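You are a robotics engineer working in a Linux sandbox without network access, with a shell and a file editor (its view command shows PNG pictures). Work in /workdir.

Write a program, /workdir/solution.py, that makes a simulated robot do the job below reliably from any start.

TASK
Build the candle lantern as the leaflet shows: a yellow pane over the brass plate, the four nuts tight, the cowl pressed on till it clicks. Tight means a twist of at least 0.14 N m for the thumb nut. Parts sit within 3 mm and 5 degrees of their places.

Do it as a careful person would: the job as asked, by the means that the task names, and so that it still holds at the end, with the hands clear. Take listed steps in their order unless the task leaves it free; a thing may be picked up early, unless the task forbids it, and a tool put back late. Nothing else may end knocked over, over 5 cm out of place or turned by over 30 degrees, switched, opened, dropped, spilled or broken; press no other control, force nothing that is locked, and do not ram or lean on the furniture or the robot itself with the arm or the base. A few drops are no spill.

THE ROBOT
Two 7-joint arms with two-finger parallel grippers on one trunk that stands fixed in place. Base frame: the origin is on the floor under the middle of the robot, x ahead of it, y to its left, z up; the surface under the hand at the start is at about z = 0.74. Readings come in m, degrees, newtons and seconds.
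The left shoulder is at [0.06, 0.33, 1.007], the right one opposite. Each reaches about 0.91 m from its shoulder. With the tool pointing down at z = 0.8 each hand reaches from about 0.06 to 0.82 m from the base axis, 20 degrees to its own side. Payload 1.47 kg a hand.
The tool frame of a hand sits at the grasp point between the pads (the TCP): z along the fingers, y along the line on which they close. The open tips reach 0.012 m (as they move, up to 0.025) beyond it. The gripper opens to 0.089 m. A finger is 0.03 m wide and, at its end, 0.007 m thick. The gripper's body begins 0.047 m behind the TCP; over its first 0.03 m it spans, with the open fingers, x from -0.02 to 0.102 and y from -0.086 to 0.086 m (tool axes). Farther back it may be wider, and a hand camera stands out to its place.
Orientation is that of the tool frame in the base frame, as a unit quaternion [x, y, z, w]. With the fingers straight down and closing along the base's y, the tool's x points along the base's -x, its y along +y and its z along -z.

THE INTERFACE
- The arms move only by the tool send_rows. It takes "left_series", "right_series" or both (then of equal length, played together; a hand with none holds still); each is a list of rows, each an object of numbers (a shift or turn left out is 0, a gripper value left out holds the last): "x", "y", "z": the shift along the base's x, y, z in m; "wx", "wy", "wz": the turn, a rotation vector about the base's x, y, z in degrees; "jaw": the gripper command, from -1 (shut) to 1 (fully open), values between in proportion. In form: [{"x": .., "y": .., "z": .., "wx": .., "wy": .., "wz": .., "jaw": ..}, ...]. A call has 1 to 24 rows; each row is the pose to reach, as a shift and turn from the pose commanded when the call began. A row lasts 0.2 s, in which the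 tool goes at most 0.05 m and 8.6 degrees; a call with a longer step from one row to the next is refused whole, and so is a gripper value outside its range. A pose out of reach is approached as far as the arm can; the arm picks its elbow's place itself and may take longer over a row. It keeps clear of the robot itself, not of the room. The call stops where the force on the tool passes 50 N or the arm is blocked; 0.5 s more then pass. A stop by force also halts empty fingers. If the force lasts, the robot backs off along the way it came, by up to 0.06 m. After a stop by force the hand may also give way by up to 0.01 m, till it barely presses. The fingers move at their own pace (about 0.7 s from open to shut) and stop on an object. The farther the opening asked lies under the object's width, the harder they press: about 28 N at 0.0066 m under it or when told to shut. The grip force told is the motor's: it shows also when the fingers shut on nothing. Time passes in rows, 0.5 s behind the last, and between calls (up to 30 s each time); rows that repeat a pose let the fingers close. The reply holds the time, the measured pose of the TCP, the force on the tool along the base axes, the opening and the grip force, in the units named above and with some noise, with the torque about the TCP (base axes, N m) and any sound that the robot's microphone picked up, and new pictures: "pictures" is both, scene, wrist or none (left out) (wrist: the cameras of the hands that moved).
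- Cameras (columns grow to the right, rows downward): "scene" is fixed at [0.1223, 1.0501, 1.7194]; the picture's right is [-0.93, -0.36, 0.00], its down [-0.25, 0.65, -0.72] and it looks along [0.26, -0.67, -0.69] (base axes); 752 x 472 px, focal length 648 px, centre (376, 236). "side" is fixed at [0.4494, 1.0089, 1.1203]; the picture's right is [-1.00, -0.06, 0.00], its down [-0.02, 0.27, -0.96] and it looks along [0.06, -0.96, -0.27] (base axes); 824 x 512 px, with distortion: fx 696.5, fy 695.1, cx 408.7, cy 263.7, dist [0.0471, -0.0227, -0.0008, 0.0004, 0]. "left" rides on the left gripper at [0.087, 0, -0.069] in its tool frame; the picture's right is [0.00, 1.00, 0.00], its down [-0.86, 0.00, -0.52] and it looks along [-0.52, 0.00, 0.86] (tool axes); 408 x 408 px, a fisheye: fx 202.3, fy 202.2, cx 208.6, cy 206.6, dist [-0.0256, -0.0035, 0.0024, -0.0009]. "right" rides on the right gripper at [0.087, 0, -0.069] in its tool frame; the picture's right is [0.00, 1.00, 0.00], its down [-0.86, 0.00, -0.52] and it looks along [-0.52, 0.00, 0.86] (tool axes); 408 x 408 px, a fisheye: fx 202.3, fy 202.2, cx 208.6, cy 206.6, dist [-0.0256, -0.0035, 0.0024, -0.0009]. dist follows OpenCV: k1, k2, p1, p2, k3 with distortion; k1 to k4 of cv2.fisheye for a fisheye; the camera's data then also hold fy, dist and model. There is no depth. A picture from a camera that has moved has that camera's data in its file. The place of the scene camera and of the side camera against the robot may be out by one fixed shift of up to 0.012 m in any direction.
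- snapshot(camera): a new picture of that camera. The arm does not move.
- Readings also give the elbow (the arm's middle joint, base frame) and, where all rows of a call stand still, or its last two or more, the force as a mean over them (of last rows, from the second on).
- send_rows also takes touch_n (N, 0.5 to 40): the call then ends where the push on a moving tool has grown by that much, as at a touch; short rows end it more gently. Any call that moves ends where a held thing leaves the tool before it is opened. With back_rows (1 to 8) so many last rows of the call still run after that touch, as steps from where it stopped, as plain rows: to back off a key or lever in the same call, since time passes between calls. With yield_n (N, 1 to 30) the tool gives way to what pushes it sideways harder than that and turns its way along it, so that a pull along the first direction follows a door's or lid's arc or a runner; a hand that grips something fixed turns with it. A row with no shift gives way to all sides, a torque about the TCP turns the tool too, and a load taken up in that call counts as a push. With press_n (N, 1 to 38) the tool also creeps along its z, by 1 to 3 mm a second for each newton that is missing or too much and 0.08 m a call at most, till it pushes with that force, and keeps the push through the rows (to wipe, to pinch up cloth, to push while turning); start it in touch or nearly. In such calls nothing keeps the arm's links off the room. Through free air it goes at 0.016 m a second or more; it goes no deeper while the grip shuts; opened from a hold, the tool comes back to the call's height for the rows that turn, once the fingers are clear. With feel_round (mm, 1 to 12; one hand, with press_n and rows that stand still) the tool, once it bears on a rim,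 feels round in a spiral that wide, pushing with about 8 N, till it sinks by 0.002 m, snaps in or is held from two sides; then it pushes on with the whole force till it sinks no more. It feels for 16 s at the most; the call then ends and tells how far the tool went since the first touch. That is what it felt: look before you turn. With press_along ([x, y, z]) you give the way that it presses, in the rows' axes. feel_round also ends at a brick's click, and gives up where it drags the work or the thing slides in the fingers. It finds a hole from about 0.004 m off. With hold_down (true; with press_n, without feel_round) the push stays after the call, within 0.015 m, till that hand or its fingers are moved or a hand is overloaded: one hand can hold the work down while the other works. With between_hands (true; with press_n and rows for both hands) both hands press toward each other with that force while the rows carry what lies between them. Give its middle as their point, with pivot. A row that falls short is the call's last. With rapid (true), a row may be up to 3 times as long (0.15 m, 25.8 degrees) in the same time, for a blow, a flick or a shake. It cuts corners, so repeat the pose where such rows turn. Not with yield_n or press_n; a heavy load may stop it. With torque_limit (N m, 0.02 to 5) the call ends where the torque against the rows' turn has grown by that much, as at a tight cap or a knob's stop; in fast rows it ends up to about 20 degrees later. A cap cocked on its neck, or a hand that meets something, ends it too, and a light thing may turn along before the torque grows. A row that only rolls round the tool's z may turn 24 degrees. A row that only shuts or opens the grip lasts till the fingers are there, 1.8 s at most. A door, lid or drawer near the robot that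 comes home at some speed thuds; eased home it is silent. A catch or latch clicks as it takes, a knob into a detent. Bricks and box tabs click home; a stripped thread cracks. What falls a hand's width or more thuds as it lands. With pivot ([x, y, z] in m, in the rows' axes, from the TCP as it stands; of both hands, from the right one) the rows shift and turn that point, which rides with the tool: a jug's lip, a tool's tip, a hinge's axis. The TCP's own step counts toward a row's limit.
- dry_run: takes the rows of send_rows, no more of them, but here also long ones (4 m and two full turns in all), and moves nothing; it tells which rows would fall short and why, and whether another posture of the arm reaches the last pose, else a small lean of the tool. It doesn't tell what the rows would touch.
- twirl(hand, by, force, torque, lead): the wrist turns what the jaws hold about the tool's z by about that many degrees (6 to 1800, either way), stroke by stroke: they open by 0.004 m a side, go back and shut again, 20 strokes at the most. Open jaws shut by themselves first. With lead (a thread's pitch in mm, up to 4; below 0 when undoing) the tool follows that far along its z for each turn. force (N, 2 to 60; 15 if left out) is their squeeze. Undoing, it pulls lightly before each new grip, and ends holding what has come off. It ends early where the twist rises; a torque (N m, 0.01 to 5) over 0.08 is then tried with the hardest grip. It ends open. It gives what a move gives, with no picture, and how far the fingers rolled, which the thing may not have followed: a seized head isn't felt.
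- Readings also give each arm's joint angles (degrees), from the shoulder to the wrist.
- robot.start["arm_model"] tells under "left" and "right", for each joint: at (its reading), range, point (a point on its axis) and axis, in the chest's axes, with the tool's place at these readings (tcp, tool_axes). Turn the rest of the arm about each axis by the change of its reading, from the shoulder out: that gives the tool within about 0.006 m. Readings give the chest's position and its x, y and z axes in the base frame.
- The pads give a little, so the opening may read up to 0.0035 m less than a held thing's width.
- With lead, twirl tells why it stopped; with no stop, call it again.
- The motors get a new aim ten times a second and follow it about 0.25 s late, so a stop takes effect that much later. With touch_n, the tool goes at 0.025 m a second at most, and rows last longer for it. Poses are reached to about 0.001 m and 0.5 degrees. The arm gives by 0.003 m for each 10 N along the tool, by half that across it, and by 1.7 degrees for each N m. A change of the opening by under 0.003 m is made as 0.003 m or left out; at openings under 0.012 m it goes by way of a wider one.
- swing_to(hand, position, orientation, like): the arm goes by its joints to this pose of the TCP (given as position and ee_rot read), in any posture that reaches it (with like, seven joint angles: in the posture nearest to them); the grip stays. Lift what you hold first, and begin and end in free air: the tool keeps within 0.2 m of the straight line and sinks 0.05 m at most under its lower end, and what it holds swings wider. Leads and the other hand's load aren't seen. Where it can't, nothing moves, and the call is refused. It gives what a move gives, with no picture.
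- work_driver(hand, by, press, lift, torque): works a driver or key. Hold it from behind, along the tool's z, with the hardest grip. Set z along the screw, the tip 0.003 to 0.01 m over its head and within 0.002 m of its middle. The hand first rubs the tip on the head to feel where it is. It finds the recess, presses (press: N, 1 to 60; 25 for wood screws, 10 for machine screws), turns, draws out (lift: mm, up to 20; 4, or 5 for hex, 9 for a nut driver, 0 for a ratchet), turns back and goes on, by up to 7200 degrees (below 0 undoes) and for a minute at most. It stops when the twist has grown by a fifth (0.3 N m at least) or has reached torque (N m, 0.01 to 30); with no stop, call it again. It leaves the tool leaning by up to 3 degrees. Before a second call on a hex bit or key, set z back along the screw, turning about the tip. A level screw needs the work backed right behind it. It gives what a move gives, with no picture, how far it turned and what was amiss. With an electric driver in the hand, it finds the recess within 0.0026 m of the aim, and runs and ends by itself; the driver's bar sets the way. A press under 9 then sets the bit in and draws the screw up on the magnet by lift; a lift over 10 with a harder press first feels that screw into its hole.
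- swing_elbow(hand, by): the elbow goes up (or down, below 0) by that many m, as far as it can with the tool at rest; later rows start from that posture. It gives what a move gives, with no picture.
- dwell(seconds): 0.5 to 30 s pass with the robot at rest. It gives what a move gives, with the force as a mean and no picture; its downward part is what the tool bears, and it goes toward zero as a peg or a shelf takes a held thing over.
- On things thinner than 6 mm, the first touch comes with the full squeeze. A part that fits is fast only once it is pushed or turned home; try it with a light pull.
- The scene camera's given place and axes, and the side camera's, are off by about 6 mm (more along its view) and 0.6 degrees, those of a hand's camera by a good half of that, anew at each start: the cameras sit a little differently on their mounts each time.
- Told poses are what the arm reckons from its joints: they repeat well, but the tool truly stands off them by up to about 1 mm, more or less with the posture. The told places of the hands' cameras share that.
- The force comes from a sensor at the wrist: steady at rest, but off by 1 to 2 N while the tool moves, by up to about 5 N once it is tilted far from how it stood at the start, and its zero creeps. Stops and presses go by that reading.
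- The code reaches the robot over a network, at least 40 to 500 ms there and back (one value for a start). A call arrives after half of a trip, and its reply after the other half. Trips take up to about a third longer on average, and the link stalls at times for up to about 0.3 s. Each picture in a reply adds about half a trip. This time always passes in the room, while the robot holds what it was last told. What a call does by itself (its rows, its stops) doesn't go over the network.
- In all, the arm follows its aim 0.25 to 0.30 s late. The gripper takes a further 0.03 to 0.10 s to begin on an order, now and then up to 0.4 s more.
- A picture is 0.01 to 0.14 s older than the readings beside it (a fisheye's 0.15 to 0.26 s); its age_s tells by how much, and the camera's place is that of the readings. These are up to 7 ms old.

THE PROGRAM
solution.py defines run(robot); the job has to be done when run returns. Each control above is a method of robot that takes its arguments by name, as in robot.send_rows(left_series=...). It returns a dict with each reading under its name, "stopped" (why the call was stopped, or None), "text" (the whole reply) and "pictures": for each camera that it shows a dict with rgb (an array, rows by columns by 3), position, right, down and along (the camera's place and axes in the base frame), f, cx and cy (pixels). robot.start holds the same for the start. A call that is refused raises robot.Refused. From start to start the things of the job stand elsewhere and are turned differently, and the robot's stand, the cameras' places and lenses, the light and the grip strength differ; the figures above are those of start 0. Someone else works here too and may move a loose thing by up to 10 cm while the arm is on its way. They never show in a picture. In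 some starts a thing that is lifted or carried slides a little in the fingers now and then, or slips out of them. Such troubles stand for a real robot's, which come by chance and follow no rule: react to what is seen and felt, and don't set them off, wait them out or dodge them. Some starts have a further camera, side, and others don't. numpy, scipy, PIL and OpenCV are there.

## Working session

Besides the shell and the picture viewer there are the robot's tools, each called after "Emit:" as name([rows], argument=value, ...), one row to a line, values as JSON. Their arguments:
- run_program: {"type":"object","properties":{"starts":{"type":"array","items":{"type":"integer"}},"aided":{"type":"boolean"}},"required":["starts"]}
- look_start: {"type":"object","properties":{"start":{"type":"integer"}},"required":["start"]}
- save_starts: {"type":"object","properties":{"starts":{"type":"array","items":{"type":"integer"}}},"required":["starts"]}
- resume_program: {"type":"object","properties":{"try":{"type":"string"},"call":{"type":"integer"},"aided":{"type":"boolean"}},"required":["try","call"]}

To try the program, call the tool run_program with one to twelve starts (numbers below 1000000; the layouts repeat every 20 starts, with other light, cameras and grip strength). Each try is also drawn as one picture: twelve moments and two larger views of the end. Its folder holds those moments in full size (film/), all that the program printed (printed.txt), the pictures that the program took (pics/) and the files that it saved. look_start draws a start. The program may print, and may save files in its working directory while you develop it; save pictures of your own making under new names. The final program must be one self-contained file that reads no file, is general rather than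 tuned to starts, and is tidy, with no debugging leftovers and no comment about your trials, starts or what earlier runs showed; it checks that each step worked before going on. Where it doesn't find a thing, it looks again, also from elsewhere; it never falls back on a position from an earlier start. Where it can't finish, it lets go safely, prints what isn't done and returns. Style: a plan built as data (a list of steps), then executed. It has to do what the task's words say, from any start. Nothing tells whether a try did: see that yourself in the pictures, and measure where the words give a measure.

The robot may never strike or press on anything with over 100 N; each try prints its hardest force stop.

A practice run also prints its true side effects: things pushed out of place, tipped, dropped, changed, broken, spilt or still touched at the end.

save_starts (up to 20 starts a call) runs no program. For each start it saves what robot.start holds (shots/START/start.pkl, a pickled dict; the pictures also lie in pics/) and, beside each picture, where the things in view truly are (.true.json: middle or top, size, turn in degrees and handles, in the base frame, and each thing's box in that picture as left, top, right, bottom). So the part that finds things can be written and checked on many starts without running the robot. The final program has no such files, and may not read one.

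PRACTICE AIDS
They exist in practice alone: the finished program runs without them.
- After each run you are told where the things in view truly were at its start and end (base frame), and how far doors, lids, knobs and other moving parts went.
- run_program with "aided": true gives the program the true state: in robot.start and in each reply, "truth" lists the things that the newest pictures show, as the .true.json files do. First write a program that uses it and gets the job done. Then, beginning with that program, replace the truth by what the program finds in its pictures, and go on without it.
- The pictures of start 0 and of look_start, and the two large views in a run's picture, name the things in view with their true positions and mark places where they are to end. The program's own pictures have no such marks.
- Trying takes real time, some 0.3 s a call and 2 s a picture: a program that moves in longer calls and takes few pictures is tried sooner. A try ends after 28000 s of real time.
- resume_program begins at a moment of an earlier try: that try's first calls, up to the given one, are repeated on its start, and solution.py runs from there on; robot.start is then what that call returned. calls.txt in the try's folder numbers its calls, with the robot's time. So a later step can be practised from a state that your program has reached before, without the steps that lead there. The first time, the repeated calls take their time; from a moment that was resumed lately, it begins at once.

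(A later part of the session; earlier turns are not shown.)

Emit:
run_program(starts=[44,45,46,47,48,49,50,51,52,53,54,61])

```text
start 44: the program ran to its end; ended at 1613 s after 897 calls; force stops 0; side effects: none; picture: runs/017_start44/film.png
truly, at the start (base frame, m): lantern base middle [0.688, 0.046, 0.802], turned 143.0 degrees; candle dish middle [0.362, 0.12, 0.748], turned -169.0 degrees; stub candle middle [0.453, 0.102, 0.762], turned -23.0 degrees; grooved post middle [0.429, 0.365, 0.795], turned -90.0 degrees; yellow pane middle [0.502, 0.258, 0.791], turned -107.0 degrees; grooved post middle [0.429, 0.315, 0.795], turned 90.0 degrees; teal pane middle [0.536, 0.248, 0.791], turned -107.0 degrees; grooved post middle [0.429, 0.265, 0.795], turned 0.0 degrees; yellow pane middle [0.603, 0.227, 0.791], turned -107.0 degrees; grooved post middle [0.429, 0.215, 0.795], turned -90.0 degrees; teal pane middle [0.569, 0.237, 0.791], turned -107.0 degrees; top frame middle [0.571, -0.132, 0.745], turned -100.0 degrees; copper hood middle [0.507, -0.395, 0.765], turned -89.0 degrees; thumb nut middle [0.388, -0.012, 0.747], turned -54.0 degrees; thumb nut middle [0.758, -0.272, 0.747], turned 152.0 degrees; thumb nut middle [0.486, -0.022, 0.747], turned 97.0 degrees
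truly, at the end (base frame, m): lantern base middle [0.616, 0.088, 0.802], turned 140.0 degrees; candle dish middle [0.616, 0.088, 0.761], turned 152.0 degrees; stub candle middle [0.616, 0.087, 0.779], turned -3.0 degrees; grooved post middle [0.68, 0.093, 0.798], turned 141.0 degrees; yellow pane middle [0.587, 0.053, 0.799], turned 140.0 degrees; grooved post middle [0.622, 0.023, 0.798], turned 50.0 degrees; teal pane middle [0.581, 0.117, 0.799], turned -130.0 degrees; grooved post middle [0.61, 0.152, 0.798], turned -130.0 degrees; yellow pane middle [0.645, 0.122, 0.799], turned 140.0 degrees; grooved post middle [0.551, 0.082, 0.798], turned -40.0 degrees; teal pane middle [0.651, 0.057, 0.799], turned -130.0 degrees; top frame middle [0.616, 0.088, 0.848], turned -40.0 degrees; copper hood middle [0.617, 0.088, 0.871], turned -40.0 degrees; thumb nut middle [0.68, 0.093, 0.86], turned -61.0 degrees; thumb nut middle [0.621, 0.023, 0.86], turned 158.0 degrees; thumb nut middle [0.551, 0.082, 0.86], turned 115.0 degrees
trouble: the hood is not where it was
SLID 0 hops 41 calls 897 real 1198 cpu 85

start 45: the program ran to its end; ended at 13 s after 5 calls; force stops 0; side effects: none; picture: runs/017_start45/film.png
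truly, at the start (base frame, m): lantern base middle [0.477, 0.109, 0.802], turned 80.0 degrees; candle dish middle [0.303, -0.055, 0.748], turned -92.0 degrees; stub candle middle [0.598, -0.167, 0.762], turned 113.0 degrees; grooved post middle [0.356, 0.265, 0.795], turned -93.0 degrees; yellow pane middle [0.486, 0.277, 0.791], turned -76.0 degrees; grooved post middle [0.354, 0.215, 0.795], turned 87.0 degrees; teal pane middle [0.52, 0.285, 0.791], turned -76.0 degrees; grooved post middle [0.352, 0.165, 0.795], turned -3.0 degrees; yellow pane middle [0.588, 0.302, 0.791], turned -76.0 degrees; grooved post middle [0.349, 0.115, 0.795], turned -93.0 degrees; teal pane middle [0.554, 0.294, 0.791], turned -76.0 degrees; top frame middle [0.472, -0.08, 0.745], turned 57.0 degrees; copper hood middle [0.308, -0.176, 0.765], turned 79.0 degrees; thumb nut middle [0.573, -0.261, 0.747], turned -136.0 degrees; thumb nut middle [0.294, -0.305, 0.747], turned 45.0 degrees; thumb nut middle [0.309, 0.017, 0.747], turned -173.0 degrees
truly, at the end (base frame, m): lantern base middle [0.477, 0.109, 0.802], turned 80.0 degrees; candle dish middle [0.303, -0.055, 0.748], turned -92.0 degrees; stub candle middle [0.598, -0.167, 0.762], turned 113.0 degrees; grooved post middle [0.356, 0.265, 0.795], turned -93.0 degrees; yellow pane middle [0.486, 0.277, 0.791], turned -76.0 degrees; grooved post middle [0.354, 0.215, 0.795], turned 87.0 degrees; teal pane middle [0.52, 0.285, 0.791], turned -76.0 degrees; grooved post middle [0.352, 0.165, 0.795], turned -3.0 degrees; yellow pane middle [0.588, 0.302, 0.791], turned -76.0 degrees; grooved post middle [0.349, 0.115, 0.795], turned -93.0 degrees; teal pane middle [0.554, 0.294, 0.791], turned -76.0 degrees; top frame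 middle [0.472, -0.08, 0.745], turned 57.0 degrees; copper hood middle [0.308, -0.176, 0.765], turned 79.0 degrees; thumb nut middle [0.573, -0.261, 0.747], turned -136.0 degrees; thumb nut middle [0.294, -0.305, 0.747], turned 45.0 degrees; thumb nut middle [0.309, 0.017, 0.747], turned -173.0 degrees
Stopped, as it found no way there; nothing moved. Not done: find the parts
SLID 0 hops 0 calls 5 real 5 cpu 0

start 46: the program ran to its end; ended at 1611 s after 886 calls; force stops 0; side effects: none; picture: runs/017_start46/film.png
truly, at the start (base frame, m): lantern base middle [0.585, 0.052, 0.802], turned -160.0 degrees; candle dish middle [0.343, -0.144, 0.748], turned -105.0 degrees; stub candle middle [0.638, -0.219, 0.762], turned -20.0 degrees; grooved post middle [0.378, 0.34, 0.795], turned -90.0 degrees; yellow pane middle [0.471, 0.204, 0.791], turned -68.0 degrees; grooved post middle [0.379, 0.29, 0.795], turned 90.0 degrees; teal pane middle [0.503, 0.217, 0.791], turned -68.0 degrees; grooved post middle [0.379, 0.24, 0.795], turned 0.0 degrees; yellow pane middle [0.568, 0.243, 0.791], turned -68.0 degrees; grooved post middle [0.379, 0.19, 0.795], turned -90.0 degrees; teal pane middle [0.535, 0.23, 0.791], turned -68.0 degrees; top frame middle [0.465, -0.126, 0.745], turned -19.0 degrees; copper hood middle [0.489, -0.333, 0.765], turned -176.0 degrees; thumb nut middle [0.71, -0.018, 0.747], turned 139.0 degrees; thumb nut middle [0.409, -0.302, 0.747], turned -48.0 degrees; thumb nut middle [0.333, -0.058, 0.747], turned -174.0 degrees
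truly, at the end (base frame, m): lantern base middle [0.593, 0.053, 0.802], turned -167.0 degrees; candle dish middle [0.593, 0.053, 0.761], turned -61.0 degrees; stub candle middle [0.593, 0.053, 0.779], turned -7.0 degrees; grooved post middle [0.538, 0.088, 0.798], turned -76.0 degrees; yellow pane middle [0.583, 0.097, 0.799], turned 13.0 degrees; grooved post middle [0.628, 0.108, 0.798], turned -168.0 degrees; teal pane middle [0.637, 0.063, 0.799], turned -77.0 degrees; grooved post middle [0.648, 0.018, 0.798], turned 103.0 degrees; yellow pane middle [0.602, 0.008, 0.799], turned 13.0 degrees; grooved post middle [0.558, -0.002, 0.798], turned 13.0 degrees; teal pane middle [0.548, 0.043, 0.799], turned -78.0 degrees; top frame middle [0.594, 0.053, 0.848], turned 13.0 degrees; copper hood middle [0.594, 0.053, 0.871], turned -167.0 degrees; thumb nut middle [0.648, 0.018, 0.86], turned 34.0 degrees; thumb nut middle [0.559, -0.002, 0.86], turned -42.0 degrees; thumb nut middle [0.628, 0.108, 0.86], turned -137.0 degrees
trouble: the yellow pane slipped out of the fingers
trouble: the yellow pane is not where it was
trouble: the nut slipped out of the fingers
SLID 1 hops 46 calls 886 real 1206 cpu 80

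start 47: the program ran to its end; ended at 1469 s after 768 calls; force stops 0; side effects: none; picture: runs/017_start47/film.png
truly, at the start (base frame, m): lantern base middle [0.527, 0.12, 0.802], turned 88.0 degrees; candle dish middle [0.339, -0.022, 0.748], turned 70.0 degrees; stub candle middle [0.286, -0.255, 0.762], turned -165.0 degrees; grooved post middle [0.346, 0.296, 0.795], turned -104.0 degrees; yellow pane middle [0.418, 0.275, 0.791], turned -74.0 degrees; grooved post middle [0.334, 0.247, 0.795], turned 76.0 degrees; teal pane middle [0.452, 0.285, 0.791], turned -74.0 degrees; grooved post middle [0.322, 0.199, 0.795], turned -14.0 degrees; yellow pane middle [0.519, 0.304, 0.791], turned -74.0 degrees; grooved post middle [0.311, 0.15, 0.795], turned -104.0 degrees; teal pane middle [0.486, 0.294, 0.791], turned -74.0 degrees; top frame middle [0.521, -0.185, 0.745], turned -7.0 degrees; copper hood middle [0.593, -0.379, 0.765], turned 154.0 degrees; thumb nut middle [0.305, -0.451, 0.747], turned -127.0 degrees; thumb nut middle [0.464, -0.307, 0.747], turned -144.0 degrees; thumb nut middle [0.645, -0.167, 0.747], turned -109.0 degrees
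truly, at the end (base frame, m): lantern base middle [0.531, 0.118, 0.802], turned 85.0 degrees; candle dish middle [0.531, 0.118, 0.761], turned 95.0 degrees; stub candle middle [0.531, 0.118, 0.779], turned -110.0 degrees; grooved post middle [0.581, 0.159, 0.798], turned 174.0 degrees; yellow pane middle [0.577, 0.113, 0.799], turned -95.0 degrees; grooved post middle [0.572, 0.067, 0.798], turned 86.0 degrees; teal pane middle [0.526, 0.071, 0.799], turned -6.0 degrees; grooved post middle [0.48, 0.076, 0.798], turned -5.0 degrees; yellow pane middle [0.485, 0.122, 0.799], turned -96.0 degrees; grooved post middle [0.489, 0.168, 0.798], turned -95.0 degrees; teal pane middle [0.535, 0.164, 0.799], turned -5.0 degrees; top frame middle [0.531, 0.118, 0.848], turned -6.0 degrees; copper hood middle [0.531, 0.118, 0.871], turned 174.0 degrees; thumb nut middle [0.489, 0.168, 0.86], turned -60.0 degrees; thumb nut middle [0.581, 0.159, 0.86], turned -123.0 degrees; thumb nut middle [0.572, 0.067, 0.86], turned -176.0 degrees
trouble: the nut is not where it was
trouble: the left hand does not get to [ 0.41 -0.27  0.84]
SLID 0 hops 26 calls 768 real 1108 cpu 78

start 48: the program ran to its end; ended at 1478 s after 815 calls; force stops 0; side effects: none; picture: runs/017_start48/film.png
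truly, at the start (base frame, m): lantern base middle [0.456, 0.02, 0.802], turned -171.0 degrees; candle dish middle [0.513, -0.145, 0.748], turned -105.0 degrees; stub candle middle [0.701, -0.377, 0.762], turned 90.0 degrees; grooved post middle [0.327, 0.216, 0.795], turned -93.0 degrees; yellow pane middle [0.573, 0.15, 0.791], turned -81.0 degrees; grooved post middle [0.325, 0.166, 0.795], turned 87.0 degrees; teal pane middle [0.607, 0.156, 0.791], turned -81.0 degrees; grooved post middle [0.323, 0.116, 0.795], turned -3.0 degrees; yellow pane middle [0.676, 0.167, 0.791], turned -81.0 degrees; grooved post middle [0.321, 0.066, 0.795], turned -93.0 degrees; teal pane middle [0.642, 0.161, 0.791], turned -81.0 degrees; top frame middle [0.631, -0.197, 0.745], turned -79.0 degrees; copper hood middle [0.562, -0.362, 0.765], turned 62.0 degrees; thumb nut middle [0.329, -0.041, 0.747], turned -61.0 degrees; thumb nut middle [0.363, -0.396, 0.747], turned 76.0 degrees; thumb nut middle [0.467, -0.304, 0.747], turned 59.0 degrees
truly, at the end (base frame, m): lantern base middle [0.456, 0.025, 0.802], turned -176.0 degrees; candle dish middle [0.457, 0.025, 0.761], turned -71.0 degrees; stub candle middle [0.458, 0.025, 0.779], turned 94.0 degrees; grooved post middle [0.499, 0.073, 0.798], turned -178.0 degrees; yellow pane middle [0.459, -0.022, 0.799], turned 3.0 degrees; grooved post middle [0.413, -0.024, 0.798], turned 5.0 degrees; teal pane middle [0.503, 0.027, 0.799], turned -86.0 degrees; grooved post middle [0.407, 0.068, 0.798], turned -87.0 degrees; yellow pane middle [0.453, 0.07, 0.799], turned 4.0 degrees; grooved post middle [0.505, -0.019, 0.798], turned 94.0 degrees; teal pane middle [0.409, 0.022, 0.799], turned -86.0 degrees; top frame middle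 [0.457, 0.025, 0.848], turned -86.0 degrees; copper hood middle [0.457, 0.026, 0.871], turned 94.0 degrees; thumb nut middle [0.505, -0.018, 0.86], turned -82.0 degrees; thumb nut middle [0.413, -0.024, 0.86], turned 107.0 degrees; thumb nut middle [0.499, 0.074, 0.86], turned 71.0 degrees
SLID 3 hops 44 calls 815 real 1170 cpu 77

start 49: the program ran to its end; ended at 1568 s after 800 calls; force stops 0; side effects: none; picture: runs/017_start49/film.png
truly, at the start (base frame, m): lantern base middle [0.557, 0.219, 0.802], turned 3.0 degrees; candle dish middle [0.569, 0.027, 0.748], turned -52.0 degrees; stub candle middle [0.285, -0.063, 0.762], turned -163.0 degrees; grooved post middle [0.423, 0.415, 0.795], turned -96.0 degrees; yellow pane middle [0.498, 0.383, 0.791], turned -105.0 degrees; grooved post middle [0.418, 0.365, 0.795], turned 84.0 degrees; teal pane middle [0.531, 0.374, 0.791], turned -105.0 degrees; grooved post middle [0.413, 0.315, 0.795], turned -6.0 degrees; yellow pane middle [0.599, 0.356, 0.791], turned -105.0 degrees; grooved post middle [0.408, 0.265, 0.795], turned -96.0 degrees; teal pane middle [0.565, 0.365, 0.791], turned -105.0 degrees; top frame middle [0.424, 0.008, 0.745], turned 48.0 degrees; copper hood middle [0.412, -0.152, 0.765], turned -56.0 degrees; thumb nut middle [0.431, 0.199, 0.747], turned -47.0 degrees; thumb nut middle [0.315, 0.187, 0.747], turned 117.0 degrees; thumb nut middle [0.328, -0.19, 0.747], turned -91.0 degrees
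truly, at the end (base frame, m): lantern base middle [0.561, 0.218, 0.802], turned -1.0 degrees; candle dish middle [0.561, 0.218, 0.761], turned -53.0 degrees; stub candle middle [0.561, 0.218, 0.779], turned -103.0 degrees; grooved post middle [0.608, 0.263, 0.798], turned 178.0 degrees; yellow pane middle [0.559, 0.172, 0.799], turned 178.0 degrees; grooved post middle [0.513, 0.173, 0.798], turned -2.0 degrees; teal pane middle [0.607, 0.217, 0.799], turned 89.0 degrees; grooved post middle [0.516, 0.266, 0.798], turned -92.0 degrees; yellow pane middle [0.561, 0.264, 0.799], turned 178.0 degrees; grooved post middle [0.606, 0.171, 0.798], turned 89.0 degrees; teal pane middle [0.515, 0.22, 0.799], turned 89.0 degrees; top frame middle [0.561, 0.218, 0.848], turned 88.0 degrees; copper hood middle [0.561, 0.218, 0.871], turned -2.0 degrees; thumb nut middle [0.605, 0.171, 0.86], turned 45.0 degrees; thumb nut middle [0.608, 0.263, 0.86], turned 129.0 degrees; thumb nut middle [0.516, 0.265, 0.86], turned -97.0 degrees
trouble: the nut slipped out of the fingers
trouble: the nut slipped out of the fingers
SLID 0 hops 34 calls 800 real 1239 cpu 86

start 50: the program ran to its end; ended at 1812 s after 864 calls; force stops 0; side effects: none; picture: runs/017_start50/film.png
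truly, at the start (base frame, m): lantern base middle [0.66, 0.191, 0.802], turned -163.0 degrees; candle dish middle [0.474, 0.222, 0.748], turned -92.0 degrees; stub candle middle [0.499, -0.085, 0.762], turned -5.0 degrees; grooved post middle [0.38, 0.53, 0.795], turned -74.0 degrees; yellow pane middle [0.524, 0.37, 0.791], turned -96.0 degrees; grooved post middle [0.394, 0.482, 0.795], turned 106.0 degrees; teal pane middle [0.559, 0.366, 0.791], turned -96.0 degrees; grooved post middle [0.408, 0.434, 0.795], turned 16.0 degrees; yellow pane middle [0.628, 0.358, 0.791], turned -96.0 degrees; grooved post middle [0.422, 0.386, 0.795], turned -74.0 degrees; teal pane middle [0.594, 0.362, 0.791], turned -96.0 degrees; top frame middle [0.655, -0.183, 0.745], turned 145.0 degrees; copper hood middle [0.611, -0.039, 0.765], turned -11.0 degrees; thumb nut middle [0.515, 0.023, 0.747], turned 72.0 degrees; thumb nut middle [0.469, 0.099, 0.747], turned -46.0 degrees; thumb nut middle [0.609, 0.067, 0.747], turned -35.0 degrees
truly, at the end (base frame, m): lantern base middle [0.64, 0.172, 0.802], turned -163.0 degrees; candle dish middle [0.641, 0.173, 0.761], turned -133.0 degrees; stub candle middle [0.641, 0.173, 0.779], turned 43.0 degrees; grooved post middle [0.671, 0.229, 0.798], turned -163.0 degrees; yellow pane middle [0.463, 0.167, 0.741], turned -156.0 degrees; grooved post middle [0.609, 0.114, 0.798], turned 19.0 degrees; teal pane middle [0.558, 0.366, 0.791], turned -96.0 degrees; grooved post middle [0.583, 0.203, 0.798], turned -74.0 degrees; yellow pane middle [0.654, 0.136, 0.799], turned -158.0 degrees; grooved post middle [0.698, 0.14, 0.801], turned -29.0 degrees; teal pane middle [0.593, 0.362, 0.791], turned -96.0 degrees; top frame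 middle [0.655, -0.183, 0.745], turned 145.0 degrees; copper hood middle [0.611, -0.039, 0.765], turned -11.0 degrees; thumb nut middle [0.515, 0.023, 0.747], turned 72.0 degrees; thumb nut middle [0.469, 0.099, 0.747], turned -46.0 degrees; thumb nut middle [0.609, 0.067, 0.747], turned -35.0 degrees
trouble: the right hand was stopped: stopped in row 14 (right hand): the arm was blocked (forearm on something outside); the commanded pose is now the measured one
trouble: the right hand was stopped: stopped in row 2 (right hand): the arm was blocked; the commanded pose is now the measured one
trouble: the right hand was stopped: stopped in row 5 (right hand): the arm was blocked; the commanded pose is now the measured one
trouble: the right hand was stopped: stopped in row 2 (right hand): the arm was blocked (forearm on something outside); the commanded pose is now the measured one
trouble: the right hand was stopped: stopped in row 3 (right hand): the arm was blocked (forearm on something outside); the commanded pose is now the measured one
trouble: the yellow pane does not go in
trouble: the yellow pane is not where it was
trouble: no yellow pane is to be found
trouble: no yellow pane is to be found
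trouble: no yellow pane is to be found
trouble: no yellow pane is to be found
trouble: no yellow pane is to be found
trouble: no yellow pane is to be found
Stopped, as no yellow pane is to be found. Not done: yellow pane 2 into its grooves
SLID 4 hops 97 calls 864 real 1347 cpu 71

start 51: the program ran to its end; ended at 1384 s after 748 calls; force stops 0; side effects: none; picture: runs/017_start51/film.png
truly, at the start (base frame, m): lantern base middle [0.586, 0.219, 0.802], turned 173.0 degrees; candle dish middle [0.288, 0.143, 0.748], turned -20.0 degrees; stub candle middle [0.356, 0.205, 0.762], turned 11.0 degrees; grooved post middle [0.312, 0.464, 0.795], turned -89.0 degrees; yellow pane middle [0.417, 0.379, 0.791], turned -68.0 degrees; grooved post middle [0.313, 0.414, 0.795], turned 91.0 degrees; teal pane middle [0.449, 0.392, 0.791], turned -68.0 degrees; grooved post middle [0.314, 0.364, 0.795], turned 1.0 degrees; yellow pane middle [0.514, 0.419, 0.791], turned -68.0 degrees; grooved post middle [0.316, 0.314, 0.795], turned -89.0 degrees; teal pane middle [0.482, 0.406, 0.791], turned -68.0 degrees; top frame middle [0.527, -0.146, 0.745], turned 166.0 degrees; copper hood middle [0.596, -0.332, 0.765], turned -49.0 degrees; thumb nut middle [0.343, -0.274, 0.747], turned -142.0 degrees; thumb nut middle [0.308, 0.07, 0.747], turned 42.0 degrees; thumb nut middle [0.344, -0.112, 0.747], turned 49.0 degrees
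truly, at the end (base frame, m): lantern base middle [0.59, 0.217, 0.802], turned 169.0 degrees; candle dish middle [0.589, 0.216, 0.761], turned 59.0 degrees; stub candle middle [0.589, 0.216, 0.779], turned 31.0 degrees; grooved post middle [0.643, 0.254, 0.798], turned 170.0 degrees; yellow pane middle [0.581, 0.172, 0.799], turned -11.0 degrees; grooved post middle [0.536, 0.18, 0.798], turned -10.0 degrees; teal pane middle [0.635, 0.208, 0.799], turned -101.0 degrees; grooved post middle [0.553, 0.271, 0.798], turned -100.0 degrees; yellow pane middle [0.597, 0.262, 0.799], turned -11.0 degrees; grooved post middle [0.626, 0.163, 0.798], turned 79.0 degrees; teal pane middle [0.545, 0.225, 0.799], turned -100.0 degrees; top frame middle [0.59, 0.217, 0.848], turned 169.0 degrees; copper hood middle [0.59, 0.217, 0.871], turned -11.0 degrees; thumb nut middle [0.553, 0.271, 0.86], turned -125.0 degrees; thumb nut middle [0.536, 0.18, 0.86], turned 33.0 degrees; thumb nut middle [0.643, 0.253, 0.86], turned 83.0 degrees
SLID 0 hops 37 calls 748 real 1116 cpu 76

start 52: the program ran to its end; ended at 1323 s after 709 calls; force stops 0; side effects: none; picture: runs/017_start52/film.png
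truly, at the start (base frame, m): lantern base middle [0.395, 0.12, 0.802], turned -47.0 degrees; candle dish middle [0.553, 0.172, 0.748], turned 25.0 degrees; stub candle middle [0.252, 0.229, 0.762], turned -121.0 degrees; grooved post middle [0.3, 0.453, 0.795], turned -98.0 degrees; yellow pane middle [0.405, 0.312, 0.791], turned -83.0 degrees; grooved post middle [0.293, 0.403, 0.795], turned 82.0 degrees; teal pane middle [0.44, 0.316, 0.791], turned -83.0 degrees; grooved post middle [0.286, 0.354, 0.795], turned -8.0 degrees; yellow pane middle [0.51, 0.324, 0.791], turned -83.0 degrees; grooved post middle [0.279, 0.304, 0.795], turned -98.0 degrees; teal pane middle [0.475, 0.32, 0.791], turned -83.0 degrees; top frame middle [0.437, -0.123, 0.745], turned 86.0 degrees; copper hood middle [0.458, -0.334, 0.765], turned 97.0 degrees; thumb nut middle [0.542, -0.32, 0.747], turned 66.0 degrees; thumb nut middle [0.604, -0.186, 0.747], turned 164.0 degrees; thumb nut middle [0.293, -0.346, 0.747], turned 176.0 degrees
truly, at the end (base frame, m): lantern base middle [0.4, 0.12, 0.802], turned -53.0 degrees; candle dish middle [0.399, 0.12, 0.761], turned 6.0 degrees; stub candle middle [0.399, 0.12, 0.779], turned -83.0 degrees; grooved post middle [0.391, 0.055, 0.798], turned 37.0 degrees; yellow pane middle [0.363, 0.092, 0.799], turned -53.0 degrees; grooved post middle [0.335, 0.13, 0.798], turned -52.0 degrees; teal pane middle [0.371, 0.158, 0.799], turned 37.0 degrees; grooved post middle [0.408, 0.185, 0.798], turned -144.0 degrees; yellow pane middle [0.436, 0.148, 0.799], turned -52.0 degrees; grooved post middle [0.464, 0.112, 0.798], turned 127.0 degrees; teal pane middle [0.428, 0.084, 0.799], turned 37.0 degrees; top frame middle [0.399,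 0.121, 0.848], turned 127.0 degrees; copper hood middle [0.398, 0.121, 0.871], turned 127.0 degrees; thumb nut middle [0.408, 0.185, 0.86], turned 71.0 degrees; thumb nut middle [0.335, 0.129, 0.86], turned 172.0 degrees; thumb nut middle [0.464, 0.112, 0.86], turned 180.0 degrees
trouble: the cowl does not click
SLID 4 hops 22 calls 709 real 1044 cpu 75

start 53: the program ran to its end; ended at 1720 s after 931 calls; force stops 0; side effects: none; picture: runs/017_start53/film.png
truly, at the start (base frame, m): lantern base middle [0.487, 0.073, 0.802], turned -126.0 degrees; candle dish middle [0.325, 0.147, 0.748], turned 14.0 degrees; stub candle middle [0.33, -0.228, 0.762], turned 6.0 degrees; grooved post middle [0.347, 0.45, 0.795], turned -57.0 degrees; yellow pane middle [0.506, 0.259, 0.791], turned -78.0 degrees; grooved post middle [0.374, 0.408, 0.795], turned 123.0 degrees; teal pane middle [0.54, 0.266, 0.791], turned -78.0 degrees; grooved post middle [0.402, 0.366, 0.795], turned 33.0 degrees; yellow pane middle [0.608, 0.28, 0.791], turned -78.0 degrees; grooved post middle [0.429, 0.324, 0.795], turned -57.0 degrees; teal pane middle [0.574, 0.273, 0.791], turned -78.0 degrees; top frame middle [0.395, -0.348, 0.745], turned 83.0 degrees; copper hood middle [0.628, -0.248, 0.765], turned -151.0 degrees; thumb nut middle [0.305, -0.118, 0.747], turned 15.0 degrees; thumb nut middle [0.429, -0.15, 0.747], turned 112.0 degrees; thumb nut middle [0.25, 0.114, 0.747], turned -98.0 degrees
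truly, at the end (base frame, m): lantern base middle [0.49, 0.067, 0.802], turned -143.0 degrees; candle dish middle [0.49, 0.066, 0.761], turned -9.0 degrees; stub candle middle [0.49, 0.066, 0.779], turned 13.0 degrees; grooved post middle [0.555, 0.058, 0.798], turned 128.0 degrees; yellow pane middle [0.463, 0.103, 0.799], turned 37.0 degrees; grooved post middle [0.5, 0.131, 0.798], turned -144.0 degrees; teal pane middle [0.454, 0.04, 0.799], turned -54.0 degrees; grooved post middle [0.481, 0.003, 0.798], turned 36.0 degrees; yellow pane middle [0.518, 0.03, 0.799], turned 36.0 degrees; grooved post middle [0.427, 0.076, 0.798], turned -53.0 degrees; teal pane middle [0.528, 0.094, 0.799], turned -53.0 degrees; top frame middle [0.491, 0.067, 0.848], turned 127.0 degrees; copper hood middle [0.491, 0.067, 0.871], turned -143.0 degrees; thumb nut middle [0.555, 0.057, 0.86], turned -24.0 degrees; thumb nut middle [0.481, 0.002, 0.86], turned 69.0 degrees; thumb nut middle [0.5, 0.131, 0.86], turned -125.0 degrees
trouble: the hood slipped out of the fingers
SLID 0 hops 59 calls 931 real 1339 cpu 86

start 54: the program ran to its end; ended at 1665 s after 775 calls; force stops 0; side effects: none; picture: runs/017_start54/film.png
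truly, at the start (base frame, m): lantern base middle [0.564, -0.039, 0.802], turned -92.0 degrees; candle dish middle [0.396, 0.042, 0.748], turned -162.0 degrees; stub candle middle [0.314, -0.379, 0.762], turned -117.0 degrees; grooved post middle [0.239, 0.343, 0.795], turned -79.0 degrees; yellow pane middle [0.473, 0.228, 0.791], turned -128.0 degrees; grooved post middle [0.249, 0.294, 0.795], turned 101.0 degrees; teal pane middle [0.501, 0.206, 0.791], turned -128.0 degrees; grooved post middle [0.258, 0.245, 0.795], turned 11.0 degrees; yellow pane middle [0.556, 0.163, 0.791], turned -128.0 degrees; grooved post middle [0.268, 0.196, 0.795], turned -79.0 degrees; teal pane middle [0.528, 0.185, 0.791], turned -128.0 degrees; top frame middle [0.36, -0.12, 0.745], turned -91.0 degrees; copper hood middle [0.472, -0.303, 0.765], turned 19.0 degrees; thumb nut middle [0.238, -0.416, 0.747], turned -95.0 degrees; thumb nut middle [0.235, -0.053, 0.747], turned -9.0 degrees; thumb nut middle [0.396, 0.137, 0.747], turned 27.0 degrees
truly, at the end (base frame, m): lantern base middle [0.555, -0.017, 0.802], turned -94.0 degrees; candle dish middle [0.555, -0.017, 0.761], turned 164.0 degrees; stub candle middle [0.555, -0.016, 0.779], turned -121.0 degrees; grooved post middle [0.604, 0.026, 0.798], turned 176.0 degrees; yellow pane middle [0.601, -0.02, 0.799], turned 86.0 degrees; grooved post middle [0.598, -0.066, 0.798], turned 86.0 degrees; teal pane middle [0.558, 0.03, 0.799], turned 176.0 degrees; grooved post middle [0.512, 0.032, 0.798], turned -94.0 degrees; yellow pane middle [0.508, -0.014, 0.799], turned 86.0 degrees; grooved post middle [0.506, -0.06, 0.798], turned -4.0 degrees; teal pane middle [0.552, -0.063, 0.799], turned 176.0 degrees;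 top frame middle [0.556, -0.016, 0.848], turned -94.0 degrees; copper hood middle [0.556, -0.016, 0.871], turned 86.0 degrees; thumb nut middle [0.604, 0.026, 0.86], turned -72.0 degrees; thumb nut middle [0.598, -0.066, 0.86], turned -74.0 degrees; thumb nut middle [0.506, -0.06, 0.86], turned -37.0 degrees
SLID 0 hops 22 calls 775 real 1193 cpu 76

start 61: the program ran to its end; ended at 1093 s after 463 calls; force stops 0; side effects: none; picture: runs/017_start61/film.png
truly, at the start (base frame, m): lantern base middle [0.718, 0.059, 0.802], turned -64.0 degrees; candle dish middle [0.495, 0.025, 0.748], turned 112.0 degrees; stub candle middle [0.672, -0.319, 0.762], turned -106.0 degrees; grooved post middle [0.472, 0.363, 0.795], turned -79.0 degrees; yellow pane middle [0.604, 0.236, 0.791], turned -103.0 degrees; grooved post middle [0.482, 0.314, 0.795], turned 101.0 degrees; teal pane middle [0.638, 0.227, 0.791], turned -103.0 degrees; grooved post middle [0.492, 0.265, 0.795], turned 11.0 degrees; yellow pane middle [0.706, 0.211, 0.791], turned -103.0 degrees; grooved post middle [0.502, 0.216, 0.795], turned -79.0 degrees; teal pane middle [0.672, 0.219, 0.791], turned -103.0 degrees; top frame middle [0.665, -0.138, 0.745], turned -67.0 degrees; copper hood middle [0.487, -0.335, 0.765], turned -110.0 degrees; thumb nut middle [0.474, -0.204, 0.747], turned -60.0 degrees; thumb nut middle [0.534, -0.122, 0.747], turned 23.0 degrees; thumb nut middle [0.428, 0.153, 0.747], turned -54.0 degrees
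truly, at the end (base frame, m): lantern base middle [0.597, 0.089, 0.802], turned -63.0 degrees; candle dish middle [0.598, 0.088, 0.761], turned 19.0 degrees; stub candle middle [0.599, 0.088, 0.779], turned -79.0 degrees; grooved post middle [0.536, 0.109, 0.798], turned -63.0 degrees; yellow pane middle [0.639, 0.108, 0.799], turned 117.0 degrees; grooved post middle [0.659, 0.068, 0.798], turned 115.0 degrees; teal pane middle [0.577, 0.13, 0.799], turned -153.0 degrees; grooved post middle [0.577, 0.027, 0.798], turned 27.0 degrees; yellow pane middle [0.557, 0.067, 0.799], turned 116.0 degrees; grooved post middle [0.618, 0.15, 0.798], turned -153.0 degrees; teal pane middle [0.618, 0.048, 0.799], turned -153.0 degrees; top frame middle [0.618, 0.068, 0.864], turned -54.0 degrees; copper hood middle [0.487, -0.335, 0.765], turned -110.0 degrees; thumb nut middle [0.474, -0.204, 0.747], turned -60.0 degrees; thumb nut middle [0.534, -0.122, 0.747], turned 23.0 degrees; thumb nut middle [0.428, 0.153, 0.747], turned -54.0 degrees
trouble: the frame slipped out of the fingers
trouble: the frame slipped out of the fingers
trouble: no frame is to be found
trouble: no frame is to be found
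trouble: no frame is to be found
trouble: no frame is to be found
Stopped, as no frame is to be found. Not done: the frame over the rods
SLID 3 hops 16 calls 463 real 703 cpu 65
```

```bash
cd /workdir && cat src/f_hand.py src/g_bench.py
```

```text
# ---------------------------------------------------------------------------
# A hand: its moves, its fingers and its camera
# ---------------------------------------------------------------------------

OPEN = 0.089
WRIST_HEIGHT, WRIST_OFFSET = 0.247, 0.076
EASY_REACH, FULL_REACH, NEAR_REACH = 0.625, 0.643, 0.14
ROLL_LIMIT = 155.0
MOUNT = pose(0.0867, 0, -0.069) @ turn([0, -31.14, 0]) @ pose(yaw=90)


def jaw_for(width):
    return min(1.0, 2 * width / OPEN - 1)


class Trouble(Exception):
    """A step did not work; it may be tried again."""


class Dropped(Trouble):
    """The part has left the fingers."""


class Moved(Trouble):
    """A part is not where it was thought to be."""


class OutOfReach(Trouble):
    """The arm falls short of a pose."""


class Hand:
    def __init__(self, robot, name):
        self.robot, self.name = robot, name
        self.side = 1 if name == "left" else -1
        start = robot.start
        self.shoulder = np.add(start["chest position"], start["arm_model"][name]["point"][0])
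        self.mount = Unknown(MOUNT, 4 * MM, 0.4)
        self.held, self.heard = None, ""
        self.read(start)

    def read(self, reply):
        def reading(key):
            return reply[f"{self.name}_{key}"]

        self.tool = compose(Rotation.from_quat(reading("ee_rot")).as_matrix(), reading("position"))
        self.aim = self.tool
        self.gap, self.joints = reading("finger_gap"), reading("joint angles")
        self.force, self.torque = np.array(reading("contact_force")), np.array(reading("wrist_torque"))
        self.reply, self.stopped = reply, reply["stopped"]
        self.heard += str(reply.get("heard", ""))
        if reply.get("heard"): dbg("heard", reply["heard"])

    def look(self):
        picture = self.robot.snapshot(camera=self.name)["pictures"][self.name]
        axes = Rotation.from_matrix(np.c_[picture["right"], picture["down"], picture["along"]]).as_matrix()
        self.tool = compose(axes @ MOUNT[:3, :3].T, self.tool[:3, 3])
        load = [(self.held.shape, self.tool @ self.held.value)] if self.held else []
        return View(picture, self.tool, self.mount, self.gap, load)

    def hanging(self, tool=None):
        """How far the fingertips or what they hold reach below the TCP."""
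        up = (self.tool if tool is None else tool)[2, :3]
        points = gripper_shape(0.02).corners()
        if self.held:
            points = np.vstack([points, apply(self.held.value, self.held.shape.corners())])
        return -(points @ up).min()

    def bearing(self, tool):
        return math.degrees(math.atan2(tool[1, 3] - self.shoulder[1], tool[0, 3] - self.shoulder[0]))

    def roll(self, tool):
        """The last joint's angle from the middle of its range, with the arm in one upright plane."""
        return wrap(yaw_of(tool) - self.bearing(tool) + 180.0)

    def stretch(self, tool):
        """The distance from the shoulder to the wrist."""
        flange = tool[:3, 3] - WRIST_HEIGHT * tool[:3, 2] - self.shoulder
        outward = flange - tool[:3, 2] * (flange @ tool[:3, 2])
        return float(np.linalg.norm(flange - WRIST_OFFSET * unit(outward)))

    def reaches(self, tool, limit=FULL_REACH):
        return NEAR_REACH < self.stretch(tool) < limit and abs(self.roll(tool)) < ROLL_LIMIT

    def send(self, path, jaw=None, **options):
        """One call through the poses of path. Rows count from the commanded pose, so that is kept track of."""
        rows = []
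        for goal in path:
            row = dict(zip(("x", "y", "z", "wx", "wy", "wz"), np.concatenate(difference(goal, self.aim)).tolist()))
            rows.append(row if jaw is None else dict(row, jaw=jaw))
        self.read(self.robot.send_rows(**{self.name + "_series": rows}, **options))
        goal = at_height(path[-1], self.tool[2, 3]) if self.stopped and "touch_n" in options else path[-1]
        shift, rotation = difference(self.tool, goal)
        if "press_n" not in options and np.linalg.norm(shift) < 2 * MM and np.linalg.norm(rotation) < 1.0:
            self.aim = compose(turn(0.15 * rotation)[:3, :3] @ goal[:3, :3], goal[:3, 3] + 0.15 * shift)
        if self.held and (self.gap < 0.5 * self.held.kind.width or "left the tool" in (self.stopped or "")):
            dbg("DROP", self.held.kind.name, self.stopped, self.gap, self.tool[:3, 3], say(self.reply))
            raise Dropped(f"the {self.held.kind.name} slipped out of the fingers")

    def line(self, start, goal, pace):
        """Poses from start to goal, turning the way that keeps the last joint off its ends."""
        actual = self.side * self.joints[6]
        begin = self.bearing(start) - 180.0 + actual + wrap(self.roll(start) - actual)
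        end = self.bearing(goal) - 180.0 + self.roll(goal)
        if abs(wrap(end - begin)) < 3.0:
            end = begin + wrap(end - begin)
        first, last = (pose(yaw=-yaw) @ compose(tool[:3, :3], 0.0) for yaw, tool in ((begin, start), (end, goal)))
        lean, shift = difference(last, first)[1], goal[:3, 3] - start[:3, 3]
        count = max(1, math.ceil(max(np.linalg.norm(shift) / pace, math.hypot(end - begin, *lean) / 8.0)))
        return [pose(*(start[:3, 3] + share * shift), begin + share * (end - begin)) @ turn(share * lean) @ first
                for share in np.arange(1, count + 1) / count]

    def move(self, goal, pace=0.04, jaw=None):
        """Go straight to goal through free air and come to rest there."""
        for _ in range(5):
            path = self.line(self.aim, goal, pace)
            self.send(path[:21] + path[-1:] * (len(path) <= 21), jaw)
            if self.stopped:
                raise Trouble(f"the {self.name} hand was stopped: {self.stopped}")
            shift, rotation = difference(goal, self.tool)
            if np.linalg.norm(shift) < 2.5 * MM and np.linalg.norm(rotation) < 1.2:
                return
        raise OutOfReach(f"the {self.name} hand does not get to {np.round(goal[:3, 3], 3)}")

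    def swing(self, goal):
        """Go to goal by the joints, ending with the elbow up."""
        posture = [-self.side * self.bearing(goal), 5.0, 0.0, 110.0, 0.0, 65.0, self.side * self.roll(goal)]
        orientation = Rotation.from_matrix(goal[:3, :3]).as_quat().tolist()
        self.read(self.robot.swing_to(hand=self.name, position=goal[:3, 3].tolist(),
                                      orientation=orientation, like=posture))
        if not self.stopped:
            self.aim = goal

    def open(self, width=OPEN):
        self.send([self.aim], jaw=jaw_for(width))

    def shut(self):
        self.send([self.aim] * 2, jaw=-1.0)

    def twist(self, angle, pace, **options):
        """Roll about the tool's axis, clockwise as seen from behind."""
        count = max(1, math.ceil(abs(angle) / pace))
        self.send([self.aim @ pose(yaw=angle * row / count) for row in range(1, count + 1)], **options)

    def feel(self, radius):
        """Press lightly and feel round for a hole; returns how far the hand sank from the first touch."""
        self.send([self.aim] * 2, press_n=5, feel_round=radius / MM)
        dbg("felt", say(self.reply))
        return -self.reply.get(f"the {self.name} tool went since the first touch", [0, 0, 0])[2]

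    def settle(self, goal, points):
        """Come to rest at goal so that points of the tool frame are well over where they belong.

        Each approach ends with another small error, so it is repeated until the error is small enough.
        """
        for attempt in range(16):
            misses = (apply(self.tool, points) - apply(goal, points))[:, :2]
            if np.linalg.norm(misses, axis=1).max() < (0.25 + 0.025 * attempt) * MM:
                break
            twisted = (np.linalg.norm(misses - misses.mean(0), axis=1).max() > 0.2 * MM
                       or np.linalg.norm(difference(goal, self.tool)[1]) > 0.45)
            centred = goal[:3, 3] + (goal[:3, :3] - self.tool[:3, :3]) @ points.mean(0)
            aim = goal if twisted else compose(self.aim[:3, :3], centred)
            self.send([shifted(aim, z=0.01) @ pose(yaw=2.0 * twisted), aim, aim])
        dbg("settled", attempt, np.linalg.norm(misses, axis=1).max() * 1000, difference(goal, self.tool)[1])

    def lower(self, legs, touch):
        """Go straight down until a touch; legs lists (height of the TCP to reach, length of a row)."""
        heights = [self.aim[2, 3]]
        for height, pace in legs:
            if height < heights[-1]:
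                heights += list(np.linspace(heights[-1], height, math.ceil((heights[-1] - height) / pace) + 1)[1:])
        heights = heights[1:] + heights[-1:]
        for first in range(0, len(heights), 24):
            self.send([at_height(self.aim, height) for height in heights[first:first + 24]], touch_n=touch)
            if self.stopped:
                return


# ---------------------------------------------------------------------------
# The bench: what is where, moving over it, and looking
# ---------------------------------------------------------------------------

PARK = (0.36, 0.56, 1.05)
SURVEY = {"left": [(0.36, 0.44, -45), (0.54, 0.42, -135), (0.54, 0.20, 135), (0.36, 0.24, 45)],
          "right": [(0.36, -0.38, 45), (0.54, -0.36, 135), (0.54, -0.14, -135), (0.36, -0.12, -45)]}
SURVEY_HEIGHT = 1.0
KIT = (BASE, FRAME, HOOD, CANDLE, POST, TEAL_PANE, YELLOW_PANE, DISH, COWL, NUT)
ON_TABLE = pose(z=TABLE_HEIGHT)


def area_around(point, radius):
    return np.maximum(point[:2] - radius, SEARCH_AREA[0]), np.minimum(point[:2] + radius, SEARCH_AREA[1])


def attitudes(kind):
    """The ways in which a part may rest."""
    return [shifted(ON_TABLE, z=kind.stand)]


class Bench:
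    def __init__(self, robot):
        self.robot = robot
        self.hands = [Hand(robot, "left"), Hand(robot, "right")]
        self.parts, self.base, self.overview = [], None, []
        self.table = None       # an outline inside which there is surely table

    def standing(self, *without):
        return [part for part in self.parts if not part.held and part not in without]

    def lantern(self):
        return [part for part in self.parts if part.seat is not None]

    def loose(self, *kinds):
        return [part for part in self.standing() if part.kind in kinds and part.seat is None]

    def scene(self, *without):
        return scene_of(self.standing(*without))

    # Moving

    def clearance(self, tool, gap, *without):
        """The room between the gripper and the table or the things on it, up to 30 mm."""
        gripper = gripper_shape(gap)
        corners = apply(tool, gripper.corners())
        room = [0.03, 20 * (corners[:, 2].min() - TABLE_HEIGHT)]
        for part in self.standing(*without):
            if part.kind is LEAFLET:
                room.append(part.shape.distance(apply(inverse(part.value), corners)).min() - 8 * MM)
            elif apart(part.value, tool) < 0.3:
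                local = apply(inverse(tool) @ part.value, part.cloud)
                room.append(gripper.distance(local[np.hypot(local[:, 0], local[:, 1]) < 0.14]).min(initial=1.0))
        return min(room)

    def travel_height(self, below=0.025):
        """The height of the TCP at which what hangs this far below it clears everything."""
        tops = [part.top for part in self.standing() if part.kind is not LEAFLET]
        return max(tops + [TABLE_HEIGHT + 0.1]) + 0.03 + below

    def cost(self, hand, tool, gap, below, *without):
        """How awkward it is to come down to this pose; infinite if it cannot be done."""
        above = at_height(tool, max(tool[2, 3], self.travel_height(below)))
        if not (hand.reaches(tool) and hand.reaches(above)):
            return math.inf
        room = min(self.clearance(at_height(tool, z), gap, *without) for z in np.linspace(tool[2, 3], above[2, 3], 3))
        if room < MM:
            return math.inf
        roll = abs(hand.roll(tool)) / 120
        return 0.01 / room + 0.2 * roll + roll ** 4 + max(0.0, hand.stretch(above) - 0.6) / 0.02

    def rise(self, hand):
        height = self.travel_height(hand.hanging())
        if hand.tool[2, 3] < height - 3 * MM:
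            hand.move(at_height(hand.aim, height))

    def travel(self, hand, goal, jaw=None):
        """Bring the hand to where it is over goal and clear of everything, with the other hand out of the way."""
        for other in self.hands:
            if other is not hand:
                self.park(other)
        self.rise(hand)
        hand.move(at_height(goal, max(self.travel_height(hand.hanging(goal)), goal[2, 3])), jaw=jaw)

    def park(self, hand):
        goal = downward(PARK[0], hand.side * PARK[1], PARK[2], 180)
        if apart(hand.tool, goal) > 0.02:
            self.rise(hand)
            hand.move(goal)

    # Looking

    def survey(self):
        """Pictures of the whole table, from both hands."""
        views = []
        for hand in self.hands:
            for x, y, yaw in SURVEY[hand.name]:
                self.travel(hand, downward(x, y, SURVEY_HEIGHT, yaw))
                views.append(hand.look())
        self.overview = views
        return views

    def look_from(self, spot, bearing, distance):
        """A picture of spot from this side of it, as a list that is empty if no hand gets there."""
        eye = spot[:2] + distance * pose(yaw=bearing)[:2, 0]
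        hands = [hand for hand in self.hands if hand.held] or sorted(self.hands, key=lambda hand: math.dist(hand.tool[:2, 3], eye))
        for hand, swivel in itertools.product(hands, (0, 35, -35)):
            tool = downward(*eye, self.travel_height(hand.hanging()), bearing + 180 + swivel) @ pose(-MOUNT[0, 3])
            if hand.reaches(tool, EASY_REACH) and self.clearance(tool, OPEN) > 0.02:
                self.travel(hand, tool)
                return [hand.look()]
        return []

    def look_around(self, spot, distance=0.14):
        return [view for bearing in (180, 270, 0, 90) for view in self.look_from(spot, bearing, distance)]

    def refine(self, views, parts, extra=(), reaches=(5.0, 3.0, 1.5, 1.0)):
        unknowns = [view.slack for view in views] + list(extra)
        fit([(view, parts) for view in views], unknowns, self.scene(*parts), reaches)

    def find_kit(self):
        """Find every part, and with their help how the cameras sit on the hands."""
        for hand in reversed(self.hands):
            hand.swing(downward(PARK[0], hand.side * 0.44, PARK[2], 180))
        views, mounts = self.survey(), [hand.mount for hand in self.hands]
        self.parts = find_leaflet(views)
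        large = []
        for kind in KIT[:4]:
            likely = (Part(kind, place) for _, place in candidates(views, kind, ON_TABLE, SEARCH_AREA))
            large += itertools.islice((part for part in likely if not part.overlaps(self.parts + large)), 1)
        for part in large:
            part.rest(4 * MM, 5)
        self.refine(views, large, mounts, (8.0, 6.0, 4.0, 2.5, 1.5))
        self.find_missing(views, SEARCH_AREA)
        for part in self.loose(*KIT):
            part.rest(4 * MM, 5)
        self.refine(views, self.loose(*KIT), mounts, (3.0, 1.5, 1.0))
        dbg("mounts", *[offset_from(MOUNT, mount.value) * S6 for mount in mounts])
        self.parts = find_leaflet(views) + self.loose(*KIT)
        for bearing in (180, 270, 0, 90):
            if self.missing():
                views = views + [view for y in (0.4, 0.05, -0.3) for view in self.look_from(np.array([0.46, y]), bearing, 0.12)]
                self.find_missing(views, SEARCH_AREA)
        if self.missing():
            raise Trouble("not found: " + ", ".join(kind.name for kind in self.missing()))
        self.base = self.loose(BASE)[0]
        self.base.seat = np.eye(4)
        self.place_racks()
        corners = np.vstack([apply(part.value, part.shape.corners()) for part in self.parts if part.kind is not LEAFLET])
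        self.table = cv2.convexHull(corners[:, :2].astype(np.float32))
        for post in self.loose(POST):
            self.find_grooves(views, post)

    def missing(self):
        return [kind for kind in KIT if sum(part.kind is kind for part in self.parts) < kind.count]

    def find_missing(self, views, area):
        for kind in self.missing():
            count = kind.count - sum(part.kind is kind for part in self.parts)
            self.parts += recognise(views, kind, self.standing(), count, attitudes(kind), area)

    def place_racks(self):
        """The racks are under the posts and the panes."""
        for rack, kinds, across in ((POST_RACK, (POST,), 0), (PANE_RACK, PANES, 90)):
            spots = np.array([part.value[:2, 3] for part in self.loose(*kinds)])
            along = np.linalg.svd(spots - spots.mean(0))[2][0]
            yaw = math.degrees(math.atan2(along[1], along[0])) + across
            self.parts.append(Part(rack, pose(*spots.mean(0), TABLE_HEIGHT, yaw)))

    def find_grooves(self, views, post):
        """Turn the post's frame to where the pictures show its grooves; returns how clearly they do."""
        scores = groove_scores(views, post, self.scene(post))
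        post.value = post.value @ pose(yaw=SIDES[scores.argmax()])
        dbg("grooves", scores)
        return np.diff(np.sort(scores))[-1]

    def find_plate(self, views):
        """Turn the base's frame so that the brass plate is on its -y side, or opposite, which serves as well."""
        tried = set()
        while True:
            scores = plate_scores(views, self.base, self.scene(self.base))
            on_x, on_y = scores[::2].max(), scores[1::2].max()
            dbg("plate", scores * 100)
            if abs(on_x - on_y) > 0.02 and (max(on_x, on_y) > 0.015 or min(on_x, on_y) < -0.015):
                break
            if len(tried) == 4:
                raise Trouble("the brass plate is not to be seen")
            side = max(set(range(4)) - tried, key=lambda side: scores[side])
            tried.add(side)
            views = views + self.look_from(self.base.middle, yaw_of(self.base.value) + SIDES[side], HALF + 0.14)
        if on_x > on_y:
            self.move_lantern(self.base.value @ pose(yaw=90))

    def move_lantern(self, place):
        for part in self.lantern():
            part.value = place @ part.seat

    def sight_lantern(self, views):
        """Follow the lantern as a whole, then let each of its parts settle; returns whether it is there."""
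        parts, back = self.lantern(), inverse(self.base.value)
        shape = Shape()
        for part in parts:
            shape.add(part.shape, back @ part.value)
        level = pose(*self.base.value[:2, 3], TABLE_HEIGHT, yaw_of(self.base.value))
        whole = Body(shape, level, (3 * MM, 3 * MM, 0.2 * MM), (*LEVEL, 3))
        others, slacks = self.scene(*parts) + views[-1].load, [view.slack for view in views]
        fit([(view, [whole]) for view in views], slacks, others, (6.0, 4.0, 2.5, 1.5))
        if whole.support < 0.5:
            dbg("LANTERN LOST", whole)
            return False
        for part in parts:
            part.value = whole.value @ part.seat
            play, tilt, twist = (0.05, 0.02, 0.05) if part is self.base else (0.5, 0.35, 1.5) if part.kind is POST else (0.7, 0.05, 0.7)
            part.expect(np.array([play, play, 0.3]) * MM, (tilt, tilt, twist if part.kind.period else 0.01))
        fit([(view, parts) for view in views], slacks, others, (2.0, 1.5, 1.0))
        dbg("lantern", self.base, round(whole.support, 2))
        return True

    def seek_lantern(self):
        """Find the lantern again after it has been moved."""
        slab = next((part for part in self.lantern() if part.kind is FRAME), self.base)
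        for distance in (0.14, 0.22):
            old, views = self.base.value, self.look_around(self.base.middle, distance)
            attitude, area = shifted(ON_TABLE, z=slab.seat[2, 3]), area_around(self.base.middle, distance + 0.1)
            for _, place in candidates(views, slab.kind, attitude, area)[:4]:
                yaw = yaw_of(old) + wrap(yaw_of(place) - yaw_of(old), 90)
                self.move_lantern(pose(*place[:2, 3], TABLE_HEIGHT, yaw))
                if self.sight_lantern(views):
                    return
            self.move_lantern(old)
        raise Trouble("the lantern is not to be found")

    def seek(self, spot):
        """Bring what is known about the loose parts up to date, first near spot and then all over the table."""
        for area in (area_around(spot, 0.18), SEARCH_AREA):
            views = self.survey() if area is SEARCH_AREA else self.look_around(spot)
            if np.all((area[0] < self.base.middle[:2]) & (self.base.middle[:2] < area[1])) and not self.sight_lantern(views):
                self.seek_lantern()
            for part in self.loose(*KIT):
                if np.all((area[0] < part.middle[:2]) & (part.middle[:2] < area[1])) and len(best_views(views, part)) > 1:
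                    if polish(views, part, self.scene(part), 3 * MM) < LIKELY:
                        dbg("gone", part)
                        self.parts.remove(part)
            self.find_missing(views, area)
            for post in self.loose(POST):
                if len(best_views(views, post)) > 1:
                    self.find_grooves(views, post)
            if not self.missing():
                return
```

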